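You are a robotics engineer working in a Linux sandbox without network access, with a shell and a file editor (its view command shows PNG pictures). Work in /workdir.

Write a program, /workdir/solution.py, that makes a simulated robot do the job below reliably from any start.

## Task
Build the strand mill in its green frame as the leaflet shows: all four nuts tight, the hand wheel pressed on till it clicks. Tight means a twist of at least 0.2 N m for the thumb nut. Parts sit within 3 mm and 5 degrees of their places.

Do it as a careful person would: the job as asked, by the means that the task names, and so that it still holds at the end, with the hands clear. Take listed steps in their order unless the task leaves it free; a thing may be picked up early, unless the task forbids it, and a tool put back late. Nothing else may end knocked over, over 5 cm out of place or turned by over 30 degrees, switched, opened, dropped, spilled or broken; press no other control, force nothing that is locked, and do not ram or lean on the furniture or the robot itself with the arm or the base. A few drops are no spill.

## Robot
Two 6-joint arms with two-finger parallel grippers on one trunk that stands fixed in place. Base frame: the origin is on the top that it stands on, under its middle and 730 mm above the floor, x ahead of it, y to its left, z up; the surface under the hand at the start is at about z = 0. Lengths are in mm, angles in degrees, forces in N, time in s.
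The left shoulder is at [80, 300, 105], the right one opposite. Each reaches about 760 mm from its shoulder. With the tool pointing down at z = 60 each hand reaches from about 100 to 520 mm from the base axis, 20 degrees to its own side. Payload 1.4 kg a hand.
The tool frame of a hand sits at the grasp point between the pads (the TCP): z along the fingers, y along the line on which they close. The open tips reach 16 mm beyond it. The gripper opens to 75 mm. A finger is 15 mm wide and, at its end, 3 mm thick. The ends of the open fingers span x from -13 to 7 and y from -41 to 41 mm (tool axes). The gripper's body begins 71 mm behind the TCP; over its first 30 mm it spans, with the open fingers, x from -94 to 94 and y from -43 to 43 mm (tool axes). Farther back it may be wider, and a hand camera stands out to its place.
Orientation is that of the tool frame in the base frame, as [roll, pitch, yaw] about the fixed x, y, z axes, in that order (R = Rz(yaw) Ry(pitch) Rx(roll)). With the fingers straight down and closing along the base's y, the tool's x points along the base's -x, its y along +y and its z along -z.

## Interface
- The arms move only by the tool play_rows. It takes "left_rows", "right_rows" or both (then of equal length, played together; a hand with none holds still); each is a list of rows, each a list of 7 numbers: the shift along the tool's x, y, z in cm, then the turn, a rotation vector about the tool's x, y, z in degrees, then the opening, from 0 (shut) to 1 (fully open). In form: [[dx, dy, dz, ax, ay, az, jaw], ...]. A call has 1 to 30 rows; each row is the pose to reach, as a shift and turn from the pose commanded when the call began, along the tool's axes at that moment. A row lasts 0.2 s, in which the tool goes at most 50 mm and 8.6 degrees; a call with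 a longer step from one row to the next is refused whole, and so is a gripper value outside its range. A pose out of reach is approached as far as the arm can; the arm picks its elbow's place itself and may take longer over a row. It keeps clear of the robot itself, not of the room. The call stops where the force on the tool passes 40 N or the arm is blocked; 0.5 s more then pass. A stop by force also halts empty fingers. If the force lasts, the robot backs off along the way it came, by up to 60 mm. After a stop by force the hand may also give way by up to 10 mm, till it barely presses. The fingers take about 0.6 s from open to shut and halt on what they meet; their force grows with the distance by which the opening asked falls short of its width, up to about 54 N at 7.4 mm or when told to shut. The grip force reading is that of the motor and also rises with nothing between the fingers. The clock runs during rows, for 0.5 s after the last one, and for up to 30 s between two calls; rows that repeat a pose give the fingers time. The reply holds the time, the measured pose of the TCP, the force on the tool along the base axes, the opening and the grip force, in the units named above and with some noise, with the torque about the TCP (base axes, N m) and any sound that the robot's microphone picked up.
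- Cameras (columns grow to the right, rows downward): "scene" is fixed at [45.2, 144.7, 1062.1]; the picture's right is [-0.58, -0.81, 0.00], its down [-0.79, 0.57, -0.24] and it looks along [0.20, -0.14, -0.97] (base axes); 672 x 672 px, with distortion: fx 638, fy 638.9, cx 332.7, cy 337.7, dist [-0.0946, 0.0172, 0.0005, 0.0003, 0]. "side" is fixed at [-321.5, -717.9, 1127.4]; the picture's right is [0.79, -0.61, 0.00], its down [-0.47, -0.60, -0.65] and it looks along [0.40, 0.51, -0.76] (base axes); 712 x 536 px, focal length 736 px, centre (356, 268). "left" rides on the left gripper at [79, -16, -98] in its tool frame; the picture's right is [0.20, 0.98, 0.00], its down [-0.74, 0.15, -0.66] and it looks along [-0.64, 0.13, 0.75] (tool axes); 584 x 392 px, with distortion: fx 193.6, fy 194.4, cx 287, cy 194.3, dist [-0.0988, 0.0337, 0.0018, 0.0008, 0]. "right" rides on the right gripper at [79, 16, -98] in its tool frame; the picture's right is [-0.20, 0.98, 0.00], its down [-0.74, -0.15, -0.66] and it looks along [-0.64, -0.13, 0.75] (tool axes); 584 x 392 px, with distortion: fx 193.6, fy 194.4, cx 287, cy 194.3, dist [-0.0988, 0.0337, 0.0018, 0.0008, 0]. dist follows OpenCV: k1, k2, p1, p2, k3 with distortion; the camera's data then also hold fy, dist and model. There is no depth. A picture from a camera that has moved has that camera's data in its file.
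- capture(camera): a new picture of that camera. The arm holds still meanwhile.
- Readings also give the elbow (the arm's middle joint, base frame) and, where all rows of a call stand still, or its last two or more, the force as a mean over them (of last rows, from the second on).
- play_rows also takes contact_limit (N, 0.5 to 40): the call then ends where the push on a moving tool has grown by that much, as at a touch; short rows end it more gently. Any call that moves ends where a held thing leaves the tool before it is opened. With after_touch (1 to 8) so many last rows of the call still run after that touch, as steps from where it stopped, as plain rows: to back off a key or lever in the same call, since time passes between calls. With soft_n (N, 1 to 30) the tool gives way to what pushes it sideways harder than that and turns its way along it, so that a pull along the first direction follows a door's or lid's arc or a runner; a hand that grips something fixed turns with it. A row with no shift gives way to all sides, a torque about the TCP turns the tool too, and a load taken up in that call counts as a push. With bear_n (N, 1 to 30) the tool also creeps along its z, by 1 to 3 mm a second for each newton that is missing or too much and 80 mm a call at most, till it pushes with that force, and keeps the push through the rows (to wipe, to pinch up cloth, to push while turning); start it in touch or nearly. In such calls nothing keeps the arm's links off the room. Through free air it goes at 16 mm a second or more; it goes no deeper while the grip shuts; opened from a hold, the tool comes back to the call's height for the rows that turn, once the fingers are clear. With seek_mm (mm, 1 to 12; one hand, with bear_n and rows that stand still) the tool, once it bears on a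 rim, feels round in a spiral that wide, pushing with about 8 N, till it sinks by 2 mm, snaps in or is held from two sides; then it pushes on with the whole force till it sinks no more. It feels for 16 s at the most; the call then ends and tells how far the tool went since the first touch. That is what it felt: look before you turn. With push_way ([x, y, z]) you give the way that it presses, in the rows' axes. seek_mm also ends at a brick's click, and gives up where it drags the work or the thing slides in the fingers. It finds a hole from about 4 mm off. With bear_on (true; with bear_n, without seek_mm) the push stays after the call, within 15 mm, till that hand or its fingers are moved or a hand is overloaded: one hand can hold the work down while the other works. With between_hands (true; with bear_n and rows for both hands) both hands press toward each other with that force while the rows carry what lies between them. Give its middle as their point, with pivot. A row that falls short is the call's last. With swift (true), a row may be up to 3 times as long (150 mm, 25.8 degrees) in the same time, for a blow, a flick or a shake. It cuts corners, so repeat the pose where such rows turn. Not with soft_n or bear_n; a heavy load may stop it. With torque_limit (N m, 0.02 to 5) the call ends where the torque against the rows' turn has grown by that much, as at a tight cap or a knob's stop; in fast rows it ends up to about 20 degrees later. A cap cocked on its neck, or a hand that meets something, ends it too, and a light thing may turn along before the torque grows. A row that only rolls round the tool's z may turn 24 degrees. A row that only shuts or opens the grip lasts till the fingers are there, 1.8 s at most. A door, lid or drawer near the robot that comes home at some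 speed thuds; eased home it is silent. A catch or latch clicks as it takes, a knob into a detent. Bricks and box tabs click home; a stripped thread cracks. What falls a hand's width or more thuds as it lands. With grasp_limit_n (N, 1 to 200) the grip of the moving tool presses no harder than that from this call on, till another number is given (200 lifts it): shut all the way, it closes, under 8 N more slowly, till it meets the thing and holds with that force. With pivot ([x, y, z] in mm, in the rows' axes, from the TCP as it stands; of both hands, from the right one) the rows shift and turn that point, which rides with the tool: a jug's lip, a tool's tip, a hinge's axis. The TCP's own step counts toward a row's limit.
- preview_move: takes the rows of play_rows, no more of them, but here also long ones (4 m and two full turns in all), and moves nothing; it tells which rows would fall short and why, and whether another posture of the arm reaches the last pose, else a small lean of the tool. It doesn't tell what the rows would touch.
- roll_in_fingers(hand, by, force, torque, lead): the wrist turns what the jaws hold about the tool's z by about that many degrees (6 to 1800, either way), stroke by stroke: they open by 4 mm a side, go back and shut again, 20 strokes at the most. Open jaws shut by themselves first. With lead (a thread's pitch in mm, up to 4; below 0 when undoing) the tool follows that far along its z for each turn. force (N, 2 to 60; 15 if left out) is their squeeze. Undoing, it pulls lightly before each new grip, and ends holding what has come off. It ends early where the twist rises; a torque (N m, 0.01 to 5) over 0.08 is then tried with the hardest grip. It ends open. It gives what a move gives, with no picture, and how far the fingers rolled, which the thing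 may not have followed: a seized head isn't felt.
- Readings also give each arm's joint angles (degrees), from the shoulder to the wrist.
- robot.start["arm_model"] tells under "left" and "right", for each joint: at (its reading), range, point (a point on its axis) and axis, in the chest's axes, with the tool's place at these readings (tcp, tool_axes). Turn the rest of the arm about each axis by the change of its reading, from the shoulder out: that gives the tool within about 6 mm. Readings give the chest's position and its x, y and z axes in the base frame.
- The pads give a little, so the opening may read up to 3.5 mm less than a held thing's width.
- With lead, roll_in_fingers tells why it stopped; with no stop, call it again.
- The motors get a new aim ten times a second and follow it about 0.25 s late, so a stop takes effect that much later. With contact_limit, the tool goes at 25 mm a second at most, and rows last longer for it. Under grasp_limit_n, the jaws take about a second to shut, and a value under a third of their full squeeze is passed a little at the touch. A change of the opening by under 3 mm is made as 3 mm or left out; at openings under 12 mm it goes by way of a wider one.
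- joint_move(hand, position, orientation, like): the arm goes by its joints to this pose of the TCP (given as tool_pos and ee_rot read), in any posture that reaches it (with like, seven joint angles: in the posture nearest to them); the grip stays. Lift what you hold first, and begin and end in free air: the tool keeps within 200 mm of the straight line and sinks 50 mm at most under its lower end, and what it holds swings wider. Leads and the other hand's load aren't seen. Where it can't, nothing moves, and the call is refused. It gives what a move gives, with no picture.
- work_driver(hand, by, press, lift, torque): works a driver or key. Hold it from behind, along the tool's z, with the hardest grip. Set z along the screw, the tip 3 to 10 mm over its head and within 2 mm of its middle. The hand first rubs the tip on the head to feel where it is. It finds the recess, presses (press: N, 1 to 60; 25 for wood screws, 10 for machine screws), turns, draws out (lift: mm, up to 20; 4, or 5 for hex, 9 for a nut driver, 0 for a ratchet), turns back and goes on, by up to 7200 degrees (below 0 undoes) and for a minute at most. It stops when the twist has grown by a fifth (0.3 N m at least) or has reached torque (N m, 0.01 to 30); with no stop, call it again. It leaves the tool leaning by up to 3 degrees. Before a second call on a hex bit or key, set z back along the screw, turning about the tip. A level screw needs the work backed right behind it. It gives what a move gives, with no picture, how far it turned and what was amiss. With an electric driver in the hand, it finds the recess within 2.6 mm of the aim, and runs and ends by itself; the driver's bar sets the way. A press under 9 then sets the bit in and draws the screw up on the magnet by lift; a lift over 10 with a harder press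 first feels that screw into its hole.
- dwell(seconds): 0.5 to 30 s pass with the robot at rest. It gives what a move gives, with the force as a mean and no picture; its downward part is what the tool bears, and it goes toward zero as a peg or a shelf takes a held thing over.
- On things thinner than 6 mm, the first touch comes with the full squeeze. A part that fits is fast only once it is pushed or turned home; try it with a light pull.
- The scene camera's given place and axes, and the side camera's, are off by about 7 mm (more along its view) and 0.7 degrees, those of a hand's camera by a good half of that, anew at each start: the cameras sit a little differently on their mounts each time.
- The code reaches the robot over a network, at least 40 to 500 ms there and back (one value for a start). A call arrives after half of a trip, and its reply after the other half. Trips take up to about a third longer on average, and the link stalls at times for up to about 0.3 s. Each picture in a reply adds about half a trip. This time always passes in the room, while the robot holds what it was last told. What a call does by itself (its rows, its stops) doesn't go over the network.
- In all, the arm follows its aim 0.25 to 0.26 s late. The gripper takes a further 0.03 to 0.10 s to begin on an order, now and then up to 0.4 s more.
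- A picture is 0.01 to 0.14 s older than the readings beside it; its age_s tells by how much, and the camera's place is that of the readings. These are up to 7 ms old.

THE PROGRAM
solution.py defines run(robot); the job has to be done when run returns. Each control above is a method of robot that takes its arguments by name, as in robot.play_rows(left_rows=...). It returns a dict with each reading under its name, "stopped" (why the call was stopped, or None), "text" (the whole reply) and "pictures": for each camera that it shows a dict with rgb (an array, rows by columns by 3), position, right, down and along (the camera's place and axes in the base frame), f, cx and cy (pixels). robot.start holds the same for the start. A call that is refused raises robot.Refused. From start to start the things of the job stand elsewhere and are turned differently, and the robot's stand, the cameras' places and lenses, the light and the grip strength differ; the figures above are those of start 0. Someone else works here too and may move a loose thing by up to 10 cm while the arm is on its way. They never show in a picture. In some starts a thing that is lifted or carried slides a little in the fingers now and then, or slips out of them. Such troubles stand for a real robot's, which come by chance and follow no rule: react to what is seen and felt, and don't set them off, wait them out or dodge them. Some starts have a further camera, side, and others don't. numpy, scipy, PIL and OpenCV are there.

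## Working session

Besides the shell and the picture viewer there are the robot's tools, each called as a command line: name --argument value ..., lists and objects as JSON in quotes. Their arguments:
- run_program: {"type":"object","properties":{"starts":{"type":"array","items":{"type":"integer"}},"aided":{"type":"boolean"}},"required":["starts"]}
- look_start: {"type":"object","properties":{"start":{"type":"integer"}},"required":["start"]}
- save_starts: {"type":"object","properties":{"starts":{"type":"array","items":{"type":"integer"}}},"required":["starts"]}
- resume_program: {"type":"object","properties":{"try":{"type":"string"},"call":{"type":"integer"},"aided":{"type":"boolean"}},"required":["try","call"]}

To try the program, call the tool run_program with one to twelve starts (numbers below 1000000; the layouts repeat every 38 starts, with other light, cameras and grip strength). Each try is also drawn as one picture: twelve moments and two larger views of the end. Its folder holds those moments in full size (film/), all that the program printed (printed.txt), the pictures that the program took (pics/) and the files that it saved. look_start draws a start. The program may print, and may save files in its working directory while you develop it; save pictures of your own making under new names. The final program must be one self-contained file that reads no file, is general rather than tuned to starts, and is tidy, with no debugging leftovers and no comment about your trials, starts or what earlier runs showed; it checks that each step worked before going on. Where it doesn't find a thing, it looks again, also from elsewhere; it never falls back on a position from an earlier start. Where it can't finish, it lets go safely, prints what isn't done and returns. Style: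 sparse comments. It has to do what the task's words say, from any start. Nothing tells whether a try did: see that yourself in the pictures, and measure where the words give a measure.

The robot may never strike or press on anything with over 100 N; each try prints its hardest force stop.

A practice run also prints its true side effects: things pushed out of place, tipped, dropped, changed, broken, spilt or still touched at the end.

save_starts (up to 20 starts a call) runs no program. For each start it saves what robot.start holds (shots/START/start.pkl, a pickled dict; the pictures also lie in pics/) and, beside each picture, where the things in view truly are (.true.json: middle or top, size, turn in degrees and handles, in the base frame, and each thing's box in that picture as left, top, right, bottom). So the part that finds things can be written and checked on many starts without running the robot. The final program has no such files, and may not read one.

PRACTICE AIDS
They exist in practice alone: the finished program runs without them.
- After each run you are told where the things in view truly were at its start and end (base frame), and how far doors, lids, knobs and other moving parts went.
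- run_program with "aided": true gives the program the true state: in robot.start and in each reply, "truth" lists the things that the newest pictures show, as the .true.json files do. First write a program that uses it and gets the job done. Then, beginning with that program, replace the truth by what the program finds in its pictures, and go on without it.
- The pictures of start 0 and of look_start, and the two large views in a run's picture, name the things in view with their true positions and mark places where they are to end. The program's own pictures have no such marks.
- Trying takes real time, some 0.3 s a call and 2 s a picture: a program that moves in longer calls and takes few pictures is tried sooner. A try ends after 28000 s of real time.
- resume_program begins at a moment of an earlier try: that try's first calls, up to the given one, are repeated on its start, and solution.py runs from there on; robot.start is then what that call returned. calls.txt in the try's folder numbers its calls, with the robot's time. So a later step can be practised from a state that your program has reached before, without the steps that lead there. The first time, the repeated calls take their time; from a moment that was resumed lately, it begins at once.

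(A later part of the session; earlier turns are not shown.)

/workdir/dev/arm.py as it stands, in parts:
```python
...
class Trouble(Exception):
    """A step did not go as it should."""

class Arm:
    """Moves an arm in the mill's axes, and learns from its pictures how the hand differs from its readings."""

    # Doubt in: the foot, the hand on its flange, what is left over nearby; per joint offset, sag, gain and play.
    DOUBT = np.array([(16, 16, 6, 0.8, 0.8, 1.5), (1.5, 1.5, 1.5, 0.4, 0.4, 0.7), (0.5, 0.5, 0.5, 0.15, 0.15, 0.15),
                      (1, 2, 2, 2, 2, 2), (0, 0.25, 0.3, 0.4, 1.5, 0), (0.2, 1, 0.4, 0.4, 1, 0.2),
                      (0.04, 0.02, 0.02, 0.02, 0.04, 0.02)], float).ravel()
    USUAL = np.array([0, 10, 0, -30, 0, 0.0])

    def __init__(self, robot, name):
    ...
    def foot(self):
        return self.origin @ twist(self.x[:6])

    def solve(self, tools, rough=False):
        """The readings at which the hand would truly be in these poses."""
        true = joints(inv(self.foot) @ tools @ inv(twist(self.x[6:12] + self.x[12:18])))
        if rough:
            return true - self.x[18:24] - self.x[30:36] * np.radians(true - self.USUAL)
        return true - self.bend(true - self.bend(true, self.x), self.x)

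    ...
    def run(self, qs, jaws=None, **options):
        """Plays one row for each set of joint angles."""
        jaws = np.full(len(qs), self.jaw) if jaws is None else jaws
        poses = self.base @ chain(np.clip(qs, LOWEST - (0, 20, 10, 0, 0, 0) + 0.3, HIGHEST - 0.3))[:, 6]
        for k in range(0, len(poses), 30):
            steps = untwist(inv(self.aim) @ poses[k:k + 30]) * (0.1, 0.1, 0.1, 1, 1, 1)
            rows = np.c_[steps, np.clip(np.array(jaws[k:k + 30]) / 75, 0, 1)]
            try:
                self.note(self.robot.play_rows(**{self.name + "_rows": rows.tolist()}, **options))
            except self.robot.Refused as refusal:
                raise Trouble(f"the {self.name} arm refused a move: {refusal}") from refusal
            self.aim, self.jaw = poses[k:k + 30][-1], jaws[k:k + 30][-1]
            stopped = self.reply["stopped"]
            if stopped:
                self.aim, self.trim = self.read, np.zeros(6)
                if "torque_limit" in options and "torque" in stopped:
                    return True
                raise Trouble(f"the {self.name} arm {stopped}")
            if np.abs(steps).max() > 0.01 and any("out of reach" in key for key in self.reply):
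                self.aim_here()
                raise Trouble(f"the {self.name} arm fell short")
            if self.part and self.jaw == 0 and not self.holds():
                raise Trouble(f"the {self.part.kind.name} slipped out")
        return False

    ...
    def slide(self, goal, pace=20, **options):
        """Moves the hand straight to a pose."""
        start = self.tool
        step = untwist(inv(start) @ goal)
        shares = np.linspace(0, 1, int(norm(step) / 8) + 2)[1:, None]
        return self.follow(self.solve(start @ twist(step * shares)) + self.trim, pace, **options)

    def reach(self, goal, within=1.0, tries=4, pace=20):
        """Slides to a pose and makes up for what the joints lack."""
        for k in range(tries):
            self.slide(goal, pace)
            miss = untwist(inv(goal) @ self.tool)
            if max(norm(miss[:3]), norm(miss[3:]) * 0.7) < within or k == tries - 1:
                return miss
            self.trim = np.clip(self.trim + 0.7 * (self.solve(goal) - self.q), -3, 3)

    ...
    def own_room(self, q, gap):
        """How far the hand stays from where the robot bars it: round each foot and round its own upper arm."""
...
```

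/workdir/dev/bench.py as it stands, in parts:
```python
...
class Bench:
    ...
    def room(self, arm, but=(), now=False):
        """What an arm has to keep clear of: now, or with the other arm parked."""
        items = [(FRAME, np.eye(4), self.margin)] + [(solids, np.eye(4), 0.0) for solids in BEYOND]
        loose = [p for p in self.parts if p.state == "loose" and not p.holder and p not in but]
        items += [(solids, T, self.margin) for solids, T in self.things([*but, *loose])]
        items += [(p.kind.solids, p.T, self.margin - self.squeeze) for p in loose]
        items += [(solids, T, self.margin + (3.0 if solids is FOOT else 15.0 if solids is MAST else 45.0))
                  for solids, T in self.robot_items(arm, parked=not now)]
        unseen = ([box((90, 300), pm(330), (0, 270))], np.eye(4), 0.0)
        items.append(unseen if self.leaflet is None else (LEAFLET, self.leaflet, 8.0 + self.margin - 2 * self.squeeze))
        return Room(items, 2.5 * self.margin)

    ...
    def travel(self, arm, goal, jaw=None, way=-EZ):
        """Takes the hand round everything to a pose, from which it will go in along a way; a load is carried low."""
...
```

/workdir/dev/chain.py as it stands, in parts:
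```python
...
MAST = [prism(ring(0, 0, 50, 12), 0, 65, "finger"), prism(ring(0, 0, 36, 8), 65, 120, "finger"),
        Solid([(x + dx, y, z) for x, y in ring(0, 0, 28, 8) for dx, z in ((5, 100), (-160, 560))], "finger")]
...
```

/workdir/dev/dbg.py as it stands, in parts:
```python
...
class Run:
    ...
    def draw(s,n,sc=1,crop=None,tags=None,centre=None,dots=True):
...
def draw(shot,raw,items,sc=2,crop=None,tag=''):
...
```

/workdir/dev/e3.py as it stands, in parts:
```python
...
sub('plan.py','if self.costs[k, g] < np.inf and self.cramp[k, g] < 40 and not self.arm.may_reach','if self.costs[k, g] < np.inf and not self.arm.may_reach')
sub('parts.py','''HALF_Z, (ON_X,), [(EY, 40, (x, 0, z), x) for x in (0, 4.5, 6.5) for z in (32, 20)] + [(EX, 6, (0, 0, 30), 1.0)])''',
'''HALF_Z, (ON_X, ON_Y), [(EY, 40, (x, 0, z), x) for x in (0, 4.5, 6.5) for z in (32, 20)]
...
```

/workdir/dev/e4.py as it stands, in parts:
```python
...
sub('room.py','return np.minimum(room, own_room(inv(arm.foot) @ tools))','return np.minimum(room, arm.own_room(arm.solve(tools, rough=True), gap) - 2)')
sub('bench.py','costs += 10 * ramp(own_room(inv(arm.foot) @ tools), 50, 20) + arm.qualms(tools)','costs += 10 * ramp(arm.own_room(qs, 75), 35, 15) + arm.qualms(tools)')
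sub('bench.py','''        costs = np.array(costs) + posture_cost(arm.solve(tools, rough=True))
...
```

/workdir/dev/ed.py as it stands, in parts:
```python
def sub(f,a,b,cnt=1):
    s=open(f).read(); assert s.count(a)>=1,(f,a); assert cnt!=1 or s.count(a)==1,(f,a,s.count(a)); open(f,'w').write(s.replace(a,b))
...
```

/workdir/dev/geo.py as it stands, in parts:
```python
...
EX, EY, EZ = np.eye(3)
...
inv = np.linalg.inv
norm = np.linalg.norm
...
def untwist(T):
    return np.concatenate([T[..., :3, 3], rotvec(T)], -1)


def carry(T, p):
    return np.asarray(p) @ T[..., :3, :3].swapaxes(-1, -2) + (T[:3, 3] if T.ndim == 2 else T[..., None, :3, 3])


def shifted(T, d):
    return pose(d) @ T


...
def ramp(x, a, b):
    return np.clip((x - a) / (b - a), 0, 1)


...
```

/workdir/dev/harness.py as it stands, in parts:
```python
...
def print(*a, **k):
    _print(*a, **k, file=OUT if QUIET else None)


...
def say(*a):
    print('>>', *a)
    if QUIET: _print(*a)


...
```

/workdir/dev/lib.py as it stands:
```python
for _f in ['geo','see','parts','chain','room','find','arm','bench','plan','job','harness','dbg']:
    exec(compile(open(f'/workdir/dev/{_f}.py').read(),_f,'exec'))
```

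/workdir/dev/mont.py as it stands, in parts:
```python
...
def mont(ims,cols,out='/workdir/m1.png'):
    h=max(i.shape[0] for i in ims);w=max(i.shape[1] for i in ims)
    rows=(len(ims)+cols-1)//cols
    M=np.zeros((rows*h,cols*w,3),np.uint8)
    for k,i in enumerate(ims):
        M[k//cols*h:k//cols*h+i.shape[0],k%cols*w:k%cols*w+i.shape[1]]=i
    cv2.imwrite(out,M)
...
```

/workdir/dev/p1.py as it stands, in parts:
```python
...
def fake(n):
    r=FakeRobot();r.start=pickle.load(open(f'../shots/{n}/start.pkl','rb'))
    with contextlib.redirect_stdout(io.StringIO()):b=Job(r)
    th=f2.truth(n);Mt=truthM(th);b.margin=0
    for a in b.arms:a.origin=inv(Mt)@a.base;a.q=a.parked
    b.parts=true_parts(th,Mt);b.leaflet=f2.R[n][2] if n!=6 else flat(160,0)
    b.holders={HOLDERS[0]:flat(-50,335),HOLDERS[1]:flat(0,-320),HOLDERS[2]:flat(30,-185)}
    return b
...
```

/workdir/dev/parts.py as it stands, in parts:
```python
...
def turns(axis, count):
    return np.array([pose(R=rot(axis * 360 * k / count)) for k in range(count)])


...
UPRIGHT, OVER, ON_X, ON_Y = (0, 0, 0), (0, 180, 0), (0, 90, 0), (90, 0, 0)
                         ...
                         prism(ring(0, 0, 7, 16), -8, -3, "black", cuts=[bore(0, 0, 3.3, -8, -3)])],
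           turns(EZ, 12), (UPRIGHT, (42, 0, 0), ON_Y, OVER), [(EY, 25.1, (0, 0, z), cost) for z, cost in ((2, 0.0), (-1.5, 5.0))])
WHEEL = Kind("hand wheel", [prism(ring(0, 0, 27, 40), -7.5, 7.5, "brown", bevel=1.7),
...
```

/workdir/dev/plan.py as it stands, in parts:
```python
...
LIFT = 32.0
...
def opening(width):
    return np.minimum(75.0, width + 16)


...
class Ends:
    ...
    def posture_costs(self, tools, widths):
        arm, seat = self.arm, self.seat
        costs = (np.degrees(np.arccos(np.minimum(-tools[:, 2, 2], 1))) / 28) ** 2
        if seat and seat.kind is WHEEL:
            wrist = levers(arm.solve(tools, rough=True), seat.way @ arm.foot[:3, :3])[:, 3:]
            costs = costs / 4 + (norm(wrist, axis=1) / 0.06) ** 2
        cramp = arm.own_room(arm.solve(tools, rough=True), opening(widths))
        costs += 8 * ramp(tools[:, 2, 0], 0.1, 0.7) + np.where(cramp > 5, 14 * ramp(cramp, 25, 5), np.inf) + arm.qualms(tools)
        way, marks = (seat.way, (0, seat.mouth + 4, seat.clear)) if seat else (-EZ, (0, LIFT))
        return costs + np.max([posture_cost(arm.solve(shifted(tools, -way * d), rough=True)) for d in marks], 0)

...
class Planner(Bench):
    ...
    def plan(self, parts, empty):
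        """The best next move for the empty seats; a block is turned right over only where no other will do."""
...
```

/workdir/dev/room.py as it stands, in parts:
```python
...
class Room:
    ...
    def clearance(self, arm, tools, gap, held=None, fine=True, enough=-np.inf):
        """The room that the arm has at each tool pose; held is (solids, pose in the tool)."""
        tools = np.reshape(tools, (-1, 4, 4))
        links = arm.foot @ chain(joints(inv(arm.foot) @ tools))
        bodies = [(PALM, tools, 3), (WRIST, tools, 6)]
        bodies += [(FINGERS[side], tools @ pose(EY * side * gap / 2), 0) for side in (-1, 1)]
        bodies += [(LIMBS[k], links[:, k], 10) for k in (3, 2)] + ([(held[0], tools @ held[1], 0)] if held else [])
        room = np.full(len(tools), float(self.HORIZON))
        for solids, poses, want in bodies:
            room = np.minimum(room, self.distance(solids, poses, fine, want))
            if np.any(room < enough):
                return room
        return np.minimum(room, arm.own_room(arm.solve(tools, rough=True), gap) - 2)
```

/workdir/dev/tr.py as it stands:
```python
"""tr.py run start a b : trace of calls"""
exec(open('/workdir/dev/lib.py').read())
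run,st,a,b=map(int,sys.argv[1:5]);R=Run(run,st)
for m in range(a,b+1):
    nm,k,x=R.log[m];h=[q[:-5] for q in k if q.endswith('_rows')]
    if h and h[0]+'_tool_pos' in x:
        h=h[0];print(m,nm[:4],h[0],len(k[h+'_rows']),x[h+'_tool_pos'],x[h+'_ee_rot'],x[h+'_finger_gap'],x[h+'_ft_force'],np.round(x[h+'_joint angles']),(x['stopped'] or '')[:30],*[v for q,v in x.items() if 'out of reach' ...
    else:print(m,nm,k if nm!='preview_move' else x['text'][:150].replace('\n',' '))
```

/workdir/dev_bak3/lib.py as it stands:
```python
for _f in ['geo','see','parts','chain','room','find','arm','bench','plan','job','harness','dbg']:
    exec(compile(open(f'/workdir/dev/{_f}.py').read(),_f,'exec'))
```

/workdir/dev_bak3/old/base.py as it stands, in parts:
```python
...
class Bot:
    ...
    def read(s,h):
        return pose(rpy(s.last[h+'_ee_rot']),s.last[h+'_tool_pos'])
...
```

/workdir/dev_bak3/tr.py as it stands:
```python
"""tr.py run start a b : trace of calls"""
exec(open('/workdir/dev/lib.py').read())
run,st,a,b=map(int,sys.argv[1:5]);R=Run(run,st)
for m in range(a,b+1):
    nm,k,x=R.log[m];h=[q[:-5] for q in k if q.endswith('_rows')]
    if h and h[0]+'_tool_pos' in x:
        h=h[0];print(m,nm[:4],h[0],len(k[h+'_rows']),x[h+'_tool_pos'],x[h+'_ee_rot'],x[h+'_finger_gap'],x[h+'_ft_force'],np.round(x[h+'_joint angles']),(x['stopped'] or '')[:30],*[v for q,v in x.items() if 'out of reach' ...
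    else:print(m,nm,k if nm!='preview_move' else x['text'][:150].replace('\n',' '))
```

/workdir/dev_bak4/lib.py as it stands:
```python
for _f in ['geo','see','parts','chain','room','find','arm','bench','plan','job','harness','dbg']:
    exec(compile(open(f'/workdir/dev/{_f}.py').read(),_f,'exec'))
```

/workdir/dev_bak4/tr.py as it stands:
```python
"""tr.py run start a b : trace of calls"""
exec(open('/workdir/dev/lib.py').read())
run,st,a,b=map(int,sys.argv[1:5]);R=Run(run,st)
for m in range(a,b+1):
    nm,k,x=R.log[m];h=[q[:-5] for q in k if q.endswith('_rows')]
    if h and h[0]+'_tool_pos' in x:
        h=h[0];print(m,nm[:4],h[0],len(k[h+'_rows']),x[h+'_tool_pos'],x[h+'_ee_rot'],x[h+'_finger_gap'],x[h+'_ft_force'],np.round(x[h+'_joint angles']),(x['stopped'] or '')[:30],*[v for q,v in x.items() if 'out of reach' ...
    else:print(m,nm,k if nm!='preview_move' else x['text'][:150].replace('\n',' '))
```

```bash
cd /workdir/dev && cat > e5.py <<'EOF'
from ed import *
sub('room.py','rough=True), gap) - 2)','rough=True), gap))')
sub('plan.py','np.where(cramp > 5, 14 * ramp(cramp, 25, 5), np.inf)','np.where(cramp > 1, 20 * ramp(cramp, 25, 1), np.inf)')
sub('bench.py','15.0 if solids is MAST','8.0 if solids is MAST')
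sub('parts.py','turns(EZ, 12), (UPRIGHT, (42','turns(EZ, 24), (UPRIGHT, (42')
sub('arm.py','''class Arm:
''','''class Barred(Trouble):
    """The robot would not take the arm all the way."""


class Arm:
''')
sub('arm.py','raise Trouble(f"the {self.name} arm fell short")','raise Barred(f"the {self.name} arm fell short")')
sub('arm.py','''        """Slides to a pose and makes up for what the joints lack."""
        for k in range(tries):
            self.slide(goal, pace)
            miss''','''        """Slides to a pose and makes up for what the joints lack; gives what is left."""
        for k in range(tries):
            try:
                self.slide(goal, pace)
            except Barred:
                say('barred', self.robot.n, untwist(inv(goal) @ self.tool))  #D
                return untwist(inv(goal) @ self.tool)
            miss''')
EOF
python3 e5.py; cat > p6.py <<'EOF'
exec(open('p1.py').read().split("if __name__")[0])
def follow(s,qs,*a,**k): s.q=np.array(qs[-1],float);s.path=np.array(qs)
Arm.follow=follow
for n in map(int,sys.argv[1:]):
  b=fake(n);L=b.arms[1]
  for part in [p for p in b.parts if not p.holder and min(norm(p.T[:2,3]-a.foot[:2,3]) for a in b.arms)<185 or norm(carry(L.base@inv(L.foot),p.T[:3,3]))<150]:
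    step=[s for s in b.steps if s[0].kind is part.kind][0]
    for k in range(3):
      t=time.time();m=b.plan([part],step);o=[n,part.kind.name,carry(L.base@inv(L.foot),part.T[:3,3]).round(),'%.0f'%m.cost,'%.1fs'%(time.time()-t)]
      if m.cost<np.inf:
        a=m.arm;T=part.T@m.grasp;a.q=a.parked;a.gap=a.jaw=75
        o+=[a.name,bool(m.seat),a.solve(T).round(),a.own_room(a.solve(np.array([shifted(T,EZ*z) for z in (0,15,32)])),opening(m.width)).round()]
        t=time.time()
        try:b.travel(a,shifted(T,EZ*LIFT),opening(m.width));o+=['way %.0f'%a.own_room(a.path,75).min(),'%.1fs'%(time.time()-t)]
        except Trouble:o+=['NO WAY']
        a.snags.append(T);a.q=a.parked
      print(*o,flush=True)
      if m.cost<25 or m.cost==np.inf:break
EOF
timeout 570 python3 p6.py 4 15 17 22 33 25 23
```

```text
4 thumb nut [224. 245.   8.] 3 0.1s left True [-18. -21.  55. -41. -13. -59.] [44. 43. 43.] way 43 0.0s
4 thumb nut [ 207. -237.    8.] 5 0.1s right True [ 33. -22.  55. -33. -22. -92.] [27. 25. 26.] way 26 0.0s
4 thumb nut [  47. -150.    8.] 37 2.3s right True [ 79.   9.  39. -27.   9. -21.] [2. 1. 5.] way 0 0.0s
4 thumb nut [  47. -150.    8.] 49 5.9s right True [ 79.   9.  39. -27.   9. -21.] [2. 1. 5.] way 0 0.0s
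4 thumb nut [  47. -150.    8.] 60 4.4s right True [ 76.  24.  30. -18.  12. -16.] [3. 2. 6.] way 1 0.0s
15 brass block [213. 319.  13.] 25 0.6s left False [ 10.   4.  37. -26.  -1.   5.] [27. 29. 31.] way 31 0.0s
15 spacer block [165. 196.  16.] 13 0.2s right True [ 73.  24.  20. -94.  19.  15.] [36. 40. 45.] way 28 1.6s
15 brass block [227. 372.  13.] 61 2.0s left False [ 23.  17.  25. -20.   0.  -1.] [46. 45. 44.] way 44 0.0s
15 brass block [227. 372.  13.] 73 4.5s left False [ 23.  17.  25. -20.   0.  -1.] [46. 45. 44.] way 44 0.0s
15 brass block [227. 372.  13.] 85 5.7s left False [ 23.  17.  25. -20.   0.  -1.] [46. 45. 44.] way 44 0.0s
15 thumb nut [  18. -170.    8.] 36 1.8s right True [130.   4.  44. -28. -10.  26.] [5. 4. 8.] way 9 0.1s
15 thumb nut [  18. -170.    8.] 48 4.9s right True [130.   4.  44. -28. -10.  26.] [5. 4. 8.] way 9 0.1s
15 thumb nut [  18. -170.    8.] 60 4.6s right True [130.   4.  44. -28. -10.  26.] [5. 4. 8.] way 9 0.1s
17 thumb nut [  76. -163.    8.] 28 0.2s right True [ 82.   2.  43. -29.   1.  -2.] [5. 4. 8.] way 14 0.0s
17 thumb nut [  76. -163.    8.] 37 0.6s right True [ 76.   1.  43. -30.   3. -11.] [4. 4. 8.] way 14 0.0s
17 thumb nut [  76. -163.    8.] 49 1.6s right True [ 82.   2.  43. -29.   1.  -2.] [5. 4. 8.] way 14 0.0s
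22 brass block [186. 238.  13.] 22 0.2s left True [-34. -28.  56. -30.  -7. -76.] [10. 10. 12.] way 12 0.0s
22 thumb nut [  23. -158.    8.] 32 2.7s right True [126.  14.  37. -24. -12.  23.] [10.  9. 13.] NO WAY
22 thumb nut [  23. -158.    8.] 44 5.8s right True [126.  14.  37. -24. -12.  23.] [10.  9. 13.] way 12 1.5s
22 thumb nut [  23. -158.    8.] 53 7.3s right True [131.   3.  45. -30. -13.  34.] [4. 3. 7.] way 2 0.1s
33 spacer block [158. 307.  16.] 53 2.1s left False [-14.  -9.  49. -23.   3. -32.] [5. 6. 6.] way 5 0.0s
33 spacer block [158. 307.  16.] 65 2.8s left False [-14.  -9.  49. -23.   3. -32.] [5. 6. 6.] way 5 0.0s
33 spacer block [158. 307.  16.] 69 3.2s left False [ 41.   4.  50. -25. -17.  10.] [7. 9. 6.] way 1 0.0s
33 spacer block [213. 316.  16.] 2 0.0s left True [  5. -30.  56. -39.   8.  31.] [24. 28. 30.] way 30 0.0s
33 thumb nut [158. 148.   8.] 3 0.1s left True [-56. -18.  52. -38. -15. -77.] [25. 33. 44.] way 31 0.0s
33 thumb nut [201. 223.   8.] 3 0.1s left True [-29. -25.  57. -41.  12.  51.] [33. 32. 32.] way 32 0.0s
33 hand wheel [  59. -101.   25.] 14 0.1s right True [ 55.  12.  40. -28.  30. -48.] [25. 28. 33.] way 31 0.0s
25 brass block [218. 230.  13.] 9 0.1s left True [-24. -25.  54. -43.   6.  25.] [24. 29. 35.] way 35 0.0s
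25 thumb nut [121. 126.   8.] 5 0.1s left True [-71. -20.  54. -47.   8.  33.] [24. 32. 42.] way 42 0.0s
25 thumb nut [ 119. -216.    8.] 31 1.1s right True [ 31.  -2.  50. -28.   9. -21.] [ 9.  8. 11.] way 9 0.0s
25 thumb nut [ 119. -216.    8.] 43 1.8s right True [ 31.  -2.  50. -28.   9. -21.] [ 9.  8. 11.] way 9 0.0s
25 thumb nut [ 119. -216.    8.] 52 3.3s right True [ 23.  -5.  53. -28.  11. -28.] [5. 5. 3.] way 1 0.0s
23 thumb nut [ 87. -49.   8.] 5 0.1s left True [-83.  13.  25. -55. -15. -40.] [73. 79. 87.] way 87 0.1s
23 hand wheel [ 142. -202.   25.] 15 0.1s right True [ 35.  12.  37. -19.   8. -13.] [33. 35. 38.] way 38 0.0s
```

```bash
cd /workdir/dev && python3 tr.py 30 23 1180 1192 | cut -c1-200; grep -n -B6 -A12 "TROUBLE 1185" ../runs/030_start23/out.txt | cut -c1-200; grep -n -B8 -A8 "TROUBLE 1421" ../runs/030_start22/out.txt | cut -c1-200;  grep -n -B4 -A3 "not where it was\|does not get to" ../runs/030_start{22,23,33}/out.txt | cut -c20-220
```

```text
1180 play l 4 [363.7, 142.8, 162.3] [179.4, 15.6, 133.3] 23.2 [2.4, -1.0, 4.4] [ 28.  11.   0.  83.  71.  86. -19.] 
1181 play l 4 [364.0, 142.2, 162.1] [179.1, 15.4, 127.7] 23.1 [-4.1, 1.3, 0.2] [ 28.  12.   0.  83.  71.  84. -24.] 
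1182 play l 4 [364.8, 141.0, 162.5] [178.3, 15.8, 120.4] 23.7 [0.5, -1.4, 2.0] [ 28.  11.   0.  83.  71.  83. -30.] 
1183 play l 4 [365.5, 139.9, 162.4] [177.6, 15.7, 112.4] 24.1 [1.6, -1.6, 0.5] [ 28.  11.   0.  83.  72.  82. -38.] 
1184 play l 4 [366.9, 133.9, 162.8] [176.8, 16.7, 102.2] 19.6 [-0.1, -3.4, 0.4] [ 29.  11.   0.  83.  72.  80. -47.] 
1185 play l 4 [369.3, 123.6, 163.8] [175.5, 19.2, 93.7] 0.0 [0.3, -0.3, -0.6] [ 29.  11.   0.  83.  71.  76. -55.] stopped in row 4 (left hand): 
1186 play l 4 [367.6, 126.1, 183.9] [175.6, 18.7, 93.8] 0.0 [-3.1, 1.7, -2.1] [ 29.  12.   0.  77.  77.  77. -55.] 
1187 play l 20 [355.5, 146.8, 183.2] [-177.0, 10.8, -144.8] 37.9 [-2.4, 0.4, -1.7] [25. 12.  0. 76. 83. 98. 59.] 
1188 capture {'camera': 'left'}
1189 play l 2 [355.8, 147.8, 183.0] [-177.0, 10.8, -144.7] 37.9 [0.0, 0.0, 0.6] [25. 12.  0. 76. 83. 98. 59.] 
1190 play l 4 [356.1, 148.5, 162.9] [-177.6, 10.6, -144.6] 37.9 [1.0, -0.7, 0.9] [25. 12.  0. 82. 79. 98. 59.] 
1191 play l 2 [357.6, 148.1, 162.0] [-176.9, 10.7, -144.2] 37.9 [1.7, -1.8, 0.6] [24. 12.  0. 82. 78. 98. 59.] 
1192 play l 2 [357.3, 146.9, 163.2] [-176.0, 10.9, -144.0] 37.9 [0.5, -1.5, 0.4] [24. 11.  0. 83. 77. 97. 60.] 
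498-  twist 11 23.2 [ 2.4 -1.   4.4] [-0.25  0.14  0.01] [ 1.87 -1.43  4.39] 1180
499-  twist 12 23.1 [-4.1  1.3  0.2] [-0.02 -0.19  0.35] [ 1.79 -1.69  4.51] 1181
500-  twist 13 23.7 [ 0.5 -1.4  2. ] [-0.02  0.1   0.42] [ 2.36 -2.5   4.52] 1182
501-  twist 14 24.1 [ 1.6 -1.6  0.5] [ 0.02 -0.08  0.4 ] [ 2.74 -3.06  4.52] 1183
502-  twist 15 19.6 [-0.1 -3.4  0.4] [0.02 0.08 0.04] [ 3.9  -8.48  4.57] 1184
503->> !stopped 1185 stopped in row 4 (left hand): the held thing left the tool; the commanded pose is now the measured o
504:>> TROUBLE 1185 the left arm stopped in row 4 (left hand): the held thing left the tool; the commanded pos
505-stroke back left thumb nut left 19 lean 10
506-  frame left 0.85 n101 s0.7 True 1188 [ 0.14  0.02 -0.16  0.04  0.    0.07]
507-  check back left thumb nut 0.86 a0.81 n83 [-0.37 -0.32 -4.96] 1188
508-!stopped 1195 stopped in row 3 (left hand): the torque grew by the amount asked; the commanded pose is now the mea
509-  stroke 0 0 23.6 [-1.2  1.3  0.1] [-0.19 -0.21 -0.05] [-0.06 -0.02  4.85] 1195
510-  twist 1 23.8 [-0.6  1.9  4. ] [-0.16 -0.05  0.48] [ 0.02 -0.59  4.53] 1196
511-  twist 2 24.4 [0.1 1.2 2.1] [0.18 0.13 0.44] [-0.16 -0.65  4.44] 1197
512-tight after 0 strokes [0.   0.48 0.44] idle 0.00 1197
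513-  frame left 0.67 n65 s0.9 True 1200 [-0.26  0.05 -0.17  0.01 -0.03  0.08]
514-  check back left thumb nut 0.85 a0.80 n70 [-0.05 -0.35  0.45] 1200
515-# 1200 done t=1666
516-plan thumb nut [-105.87 -170.38    8.  ] left front right thumb nut 4 0.0
755-  press 7.0 lag [-0.52 -1.06 -0.  ] force [3.4 2.9 1. ] 1409
756-back right thumb nut right felt [-0.61 -0.5   0.  ] 1409
757-  press 3.5 lag [ 0.21 -0.01 -2.34] force [-1.4 -2.6  0.6] 1410
758-  press 5.5 lag [ 0.38 -0.12 -0.71] force [-1.6 -2.8 -2.8] 1411
759-# 1413 done t=2415
760-stroke back right thumb nut right 19 lean 40
761-  frame right 0.82 n131 s3.8 True 1415 [ 0.89 -0.77  0.32  0.49  0.09 -0.49]
762-  check back right thumb nut 0.34 a0.78 n35 [-0.12 -0.06  0.78] 1415
763:>> TROUBLE 1421 the fingers missed the back right thumb nut
764-stroke back right thumb nut right 19 lean 45
765-  frame right 0.90 n141 s3.5 True 1424 [-0.26  1.33  1.12 -0.25 -0.01  0.  ]
766-  check back right thumb nut 0.22 a0.54 n19 [-0.02 -0.02 -0.81] 1424
767->> doubt back right thumb nut 0.22 n19 [-0.02 -0.02 -0.81] 1424
768-  frame right 0.97 n133 s2.2 True 1426 [ 0.46 -0.89  0.24  0.11  0.16  0.04]
769-  check back right thumb nut 0.93 a0.89 n73 [-0.41  0.19  0.75] 1426
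770-  stroke 0 18 24.3 [-3.  -5.7 -0.3] [ 0.2  -0.12  0.02] [-0.56 -0.9   4.73] 1433
771-  frame right 0.69 n54 s1.6 True 1434 [-0.69  0.47  0.12  0.05 -0.13  0.1 ]
/out.txt-719-# 1317 done t=2285
/out.txt-720-plan thumb nut [-309.66 -266.73    8.  ] right back right thumb nut 17 0.0
/out.txt-721-  locate thumb nut 0.79 a0.92 n76 s1.7 True 1326 [ 0.18 -0.94  0.99] [ 0.78 -1.15  1.45  0.11  0.14 -0.06]
/out.txt-722-  locate thumb nut 0.21 a0.47 n21 s0.5 False 1329 [-2.9  -4.15 -2.87] [0. 0. 0. 0. 0. 0.]
/out.txt:723:>> TROUBLE 1329 the thumb nut is not where it was
/out.txt-724-plan thumb nut [-309.45 -267.66    8.  ] right back right thumb nut 18 0.0
/out.txt-725-  recognise 1343 [('thumb', '0.81/67', '1.0'), ('thumb', '0.81/61', '1.0'), ('space', '0.17/9', '1.0')]
/out.txt-726-  locate thumb nut 0.81 a0.93 n71 s0.6 True 1343 [ 0.11  0.21 -0.15] [-0.24  0.03  0.32 -0.03 -0.08  0.01]

/out.txt-728-# 1343 done t=2312
/out.txt-729-plan thumb nut [-311.05 -270.66    8.  ] right back right thumb nut 18 0.0
/out.txt-730-  locate thumb nut 0.87 a0.94 n84 s0.7 True 1355 [3.41 2.8  0.08] [-0.3  -0.03 -0.25  0.02 -0.08 -0.02]
/out.txt-731-  locate thumb nut 0.81 a0.92 n79 s0.2 True 1358 [ 0.56  0.16 -0.36] [-0.05 -0.04 -0.05  0.02 -0.03 -0.01]
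/out.txt:732:>> TROUBLE 1362 the right hand does not get to the thumb nut
/out.txt-733-plan thumb nut [-307.15 -267.61    8.  ] right back right thumb nut 19 0.0
/out.txt-734-  recognise 1370 [('thumb', '0.81/67', '1.0'), ('thumb', '0.81/61', '1.0'), ('space', '0.14/4', '1.0')]
/out.txt-735-  locate thumb nut 0.81 a0.93 n71 s0.7 True 1370 [ 0.12  0.23 -0.05] [-0.26  0.05  0.35 -0.02 -0.08  0.  ]

/out.txt-582-# 1350 done t=2017
/out.txt-583-plan thumb nut [-249.65 -162.8     8.  ] right back right thumb nut 10 0.0
/out.txt-584-  locate thumb nut 0.61 a0.87 n63 s0.9 True 1359 [-0.61  0.56  6.24] [-0.52 -0.87 -0.88  0.21 -0.05 -0.17]
/out.txt-585-  locate thumb nut 0.24 a0.50 n27 s1.1 False 1362 [ 4.07 -3.24 -8.64] [ 0.  0. -0. -0. -0. -0.]
/out.txt:586:>> TROUBLE 1362 the thumb nut is not where it was
/out.txt-587-plan thumb nut [-250.4  -162.45    8.  ] right back right thumb nut 14 0.0
/out.txt-588-  recognise 1369 [('thumb', '0.98/61', '1.0'), ('thumb', '0.93/53', '1.0'), ('space', '0.13/1', '1.0')]
/out.txt-589-  locate thumb nut 0.98 a0.91 n64 s0.4 True 1369 [-0.21 -0.58  0.59] [ 0.25 -0.22  0.47  0.01  0.03 -0.  ]

/out.txt-94-plan brass block [-111.48  -46.4    13.  ] left lower right brass block 10 21.0
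/out.txt-95-  locate brass block 0.37 a0.66 n55 s0.2 True 69 [-0.13  0.09  0.11] [-0.02 -0.01 -0.09 -0.01  0.03  0.01]
/out.txt-96-  locate brass block 0.38 a0.68 n57 s0.3 True 73 [-0.43  0.01 -0.19] [ 0.14  0.08  0.02 -0.01  0.06  0.01]
/out.txt-97-  locate brass block 0.27 a0.50 n42 s0.7 False 76 [ 0.14 -1.44  4.6 ] [ 0. -0. -0. -0. -0.  0.]
/out.txt:98:>> TROUBLE 76 the brass block is not where it was
/out.txt-99-  recognise 79 [('brass', '0.47/51', '1.0'), ('brass', '0.48/46', '1.0'), ('brass', '0.34/23', '0.0')]
/out.txt-100-  recognise 81 [('brass', '0.47/51 0.60/72', '1.0'), ('brass', '0.60/72 0.47/50', '1.0'), ('brass', '0.48/46 0.61/66', '1.0')]
/out.txt-101-  locate brass block 0.60 a0.77 n81 s0.3 True 81 [0.13 0.05 0.  ] [ 0.05  0.06  0.21 -0.02 -0.03 -0.  ]
```

```bash
cd /workdir/dev && python3 - <<'EOF'
exec(open('/workdir/dev/lib.py').read())
ims=[]
for st,ns in ((23,(1359,1362)),(22,(1326,1329)),(33,(73,76))):
    R=Run(30,st);ims+=[R.draw(n,2.5,(520,420)) for n in ns]
mont(ims,3)
EOF
sed -n 150,283p see.py
```

```text
        self.rim = (np.abs(depth[0] - depth[1]) > 1)[real]

    def match(self, shot, T, reach):
        """Looks across each point, so many pixels either way, for the edge in the picture."""
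        uv = shot.pixels(carry(T, self.points))
        tangent = unit(shot.pixels(carry(T, self.points + 0.05 * self.along)) - uv)
        normal = tangent[:, ::-1] * (1, -1)
        normal *= np.sign(((shot.pixels(carry(T, self.points + 0.05 * self.across)) - uv) * normal).sum(1))[:, None]
        steps = np.arange(-2 * reach - 4, 2 * reach + 5) / 2
        line = uv[:, None] + steps[:, None] * normal[:, None]
        strip = sum(shot.colours(line + k * tangent[:, None]) for k in (-0.8, 0, 0.8)) / 3
        light = strip ** 2.2
        slope = norm(light[:, 4:-2] - light[:, 2:-4], axis=2)
        like = likeness(strip)
        rows = np.arange(len(uv))
        sides = []
        for side, part in enumerate((np.s_[:-8], np.s_[8:])):
            own, other = self.paints[:, side], self.paints[:, 1 - side]
            sides.append(np.where((own >= 0)[:, None], like[rows, part, own], 1 - 0.7 * like[rows, part, other]))
        left, mid, right = slope[:, :-2], slope[:, 1:-1], slope[:, 2:]
        contrast = norm(strip[:, 5:-3] - strip[:, 3:-5], axis=2) / (0.25 + strip[:, 4:-4].mean(2))
        score = ((mid >= left) & (mid > right)) * np.sqrt(contrast) * sides[0] * sides[1]
        score *= np.exp(-(steps[4:-4] / reach) ** 2) * shot.shows(line[:, 4:-4])
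        k = score.argmax(1)
        left, mid, right = left[rows, k], mid[rows, k], right[rows, k]
        offset = steps[4:-4][k] + np.clip(0.25 * (left - right) / np.minimum(left - 2 * mid + right, -1e-6), -0.25, 0.25)
        self.found, self.normal = uv + offset[:, None] * normal, normal
        fitting = (sides[0] * sides[1])[rows, k]
        bare = (self.paints.min(1) < 0) & (self.paints.max(1) == PAINTS.index("steel"))
        fitting = np.where(bare, np.minimum(1, 2.5 * fitting), fitting)
        self.trust = ramp(contrast[rows, k], 0.04, np.where(bare, 0.17, 0.25)) * fitting * (score[rows, k] > 0)
        self.trust *= self.weight * np.where(self.paints[:, 0] == self.paints[:, 1], 0.3, 1)

    def miss(self, shot, T):
        return ((shot.pixels(carry(T, self.points)) - self.found) * self.normal).sum(1)

    def slopes(self, shot, T):
        """How the misses change with a twist of the item."""
        p = carry(T, self.points)
        uv = shot.pixels(p)
        grad = np.stack([((shot.pixels(p + 0.01 * d) - uv) * self.normal).sum(1) / 0.01 for d in T[:3, :3].T], 1)
        return np.c_[grad, np.radians(np.cross(self.points, grad))]


def adjoint(T):
    """Maps a twist in T's axes to the axes that T is given in."""
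    R = T[:3, :3]
    return np.block([[R, np.radians(np.cross(T[:3, 3], R.T).T)], [np.zeros((3, 3)), R]])


def spread(mm, degrees):
    return np.diag(np.r_[np.ones(3) * mm, np.ones(3) * degrees])


class Fit:
    """Lays one item of a scene onto the edges of a shot; doubt's columns are the twists that it may take."""

    def __init__(self, shot, scene, index, doubt, reaches=(4, 2, 2), mean=None):
        scene = list(scene)
        solids, T = scene[index]
        mean = T if mean is None else mean
        z = np.linalg.lstsq(doubt, untwist(inv(mean) @ T), rcond=None)[0]
        self.info, self.score, self.count, self.agree = np.zeros((6, 6)), 0.0, 0.0, 0.0
        for reach in reaches:
            scene[index] = solids, T
            self.outline = edge = Outline(shot, scene, index, max(2.5, reach / 2) if len(solids) > 8 else 1.5)
            if len(edge.points) < 8:
                break
            edge.match(shot, T, reach)
            for scale in np.array([1, 0.6, 0.35, 0.25]) * reach:
                miss, J = edge.miss(shot, T), edge.slopes(shot, T)
                weight = edge.trust / (1 + (miss / scale) ** 2) ** 2 / (0.3 * reach) ** 2
                self.info = J.T @ (J * weight[:, None])
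                z -= np.linalg.solve(doubt.T @ self.info @ doubt + np.eye(len(z)), doubt.T @ J.T @ (weight * miss) + z)
                T = mean @ twist(doubt @ z)
            self.count = (edge.trust * np.exp(-(edge.miss(shot, T) / 0.7) ** 2)).sum()
            self.agree = self.count / (edge.trust.sum() + 3)
            self.score = self.count / (edge.weight * np.where(edge.paints[:, 0] == edge.paints[:, 1], 0.1, 1)).sum()
        self.T, self.surprise = T, norm(z)


def outline_of(shot, solid, T):
    """A solid's silhouette as a polygon in eighths of a pixel."""
    p = carry(T, solid.points)
    if p[:, 2].max() < 10:
        return None
    if solid.radius > 0.12 * p[:, 2].min():
        p = carry(T, np.linspace(solid.edges[:, 0], solid.edges[:, 1], 5).reshape(-1, 3))
    return cv2.convexHull((shot.pixels(p[p[:, 2] > 5]) * 8).astype(np.int32))


def silhouette(shot, scene, grow=0):
    mask = np.zeros(shot.hidden.shape, np.uint8)
    for solids, T in scene:
        for polygon in (outline_of(shot, solid, T) for solid in solids):
            if polygon is not None:
                cv2.fillConvexPoly(mask, polygon, 1, shift=3)
    return cv2.dilate(mask, np.ones((2 * grow + 1,) * 2, np.uint8)) > 0


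def cover(shot, solids, T, reach):
    """Turns a pose about the lens till the solids cover their paints (bare steel: their edges) best.
    Gives the gain, the share met and the pose."""
    drawn = [(s, outline_of(shot, s, T)) for s in sorted(solids, key=lambda s: carry(T, s.middle)[2] - s.middle[2], reverse=True)]
    if T[2, 3] < 25 or any(polygon is None for _, polygon in drawn):
        return 0.0, 0.0, T
    corners = np.vstack([polygon for _, polygon in drawn])[:, 0] // 8
    lo, hi = np.maximum(corners.min(0) - 5, 0), np.minimum(corners.max(0) + 6, shot.size)
    if (hi - lo).min() < 8:
        return 0.0, 0.0, T
    labels = np.zeros((hi - lo)[::-1], np.uint8)
    for solid, polygon in drawn:
        cv2.fillConvexPoly(labels, (polygon - lo * 8).astype(np.int32), PAINTS.index(solid.paint) + 1, shift=3)
    around = cv2.dilate(labels, np.ones((9, 9), np.uint8)) > cv2.dilate(labels, np.ones((3, 3), np.uint8)) * 16
    start, stop = np.maximum(lo - reach, 0), np.minimum(hi + reach, shot.size)
    window = np.s_[start[1]:stop[1], start[0]:stop[0]]
    gain, area, seen = 0.0, 1, ~shot.hidden[window]
    paints = {s.paint for s in solids} - {"steel"}
    for paint in paints:
        inside = labels == PAINTS.index(paint) + 1
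        mask = shot.masks[paint][window]
        gain += cv2.matchTemplate((2 * mask - 1) * seen, inside.astype(np.float32), cv2.TM_CCORR)
        gain -= cv2.matchTemplate(mask * seen, around.astype(np.float32), cv2.TM_CCORR) / 2
        area += inside.sum()
    if not paints:
        for cut in solids[0].cuts:
            cv2.fillConvexPoly(labels, (outline_of(shot, cut, T) - lo * 8).astype(np.int32), 0, shift=3)
        edges = edge_field(1 + 0.2 * (labels > 0))
        grey = cv2.matchTemplate(shot.masks["steel"][window], np.float32(labels > 0), cv2.TM_CCORR) / ((labels > 0).sum() + 1)
        gain = cv2.matchTemplate(shot.edges[window] * seen[..., None], edges, cv2.TM_CCORR) * ramp(grey, 0.2, 0.7)
        area += (edges ** 2).sum()
    _, best, _, at = cv2.minMaxLoc(gain)
    old, new = shot.rays([(lo + hi) / 2, (lo + hi) / 2 + start + at - lo])
    return best, best / area, pose(R=rot(np.degrees(np.cross(old, new)))) @ T
```

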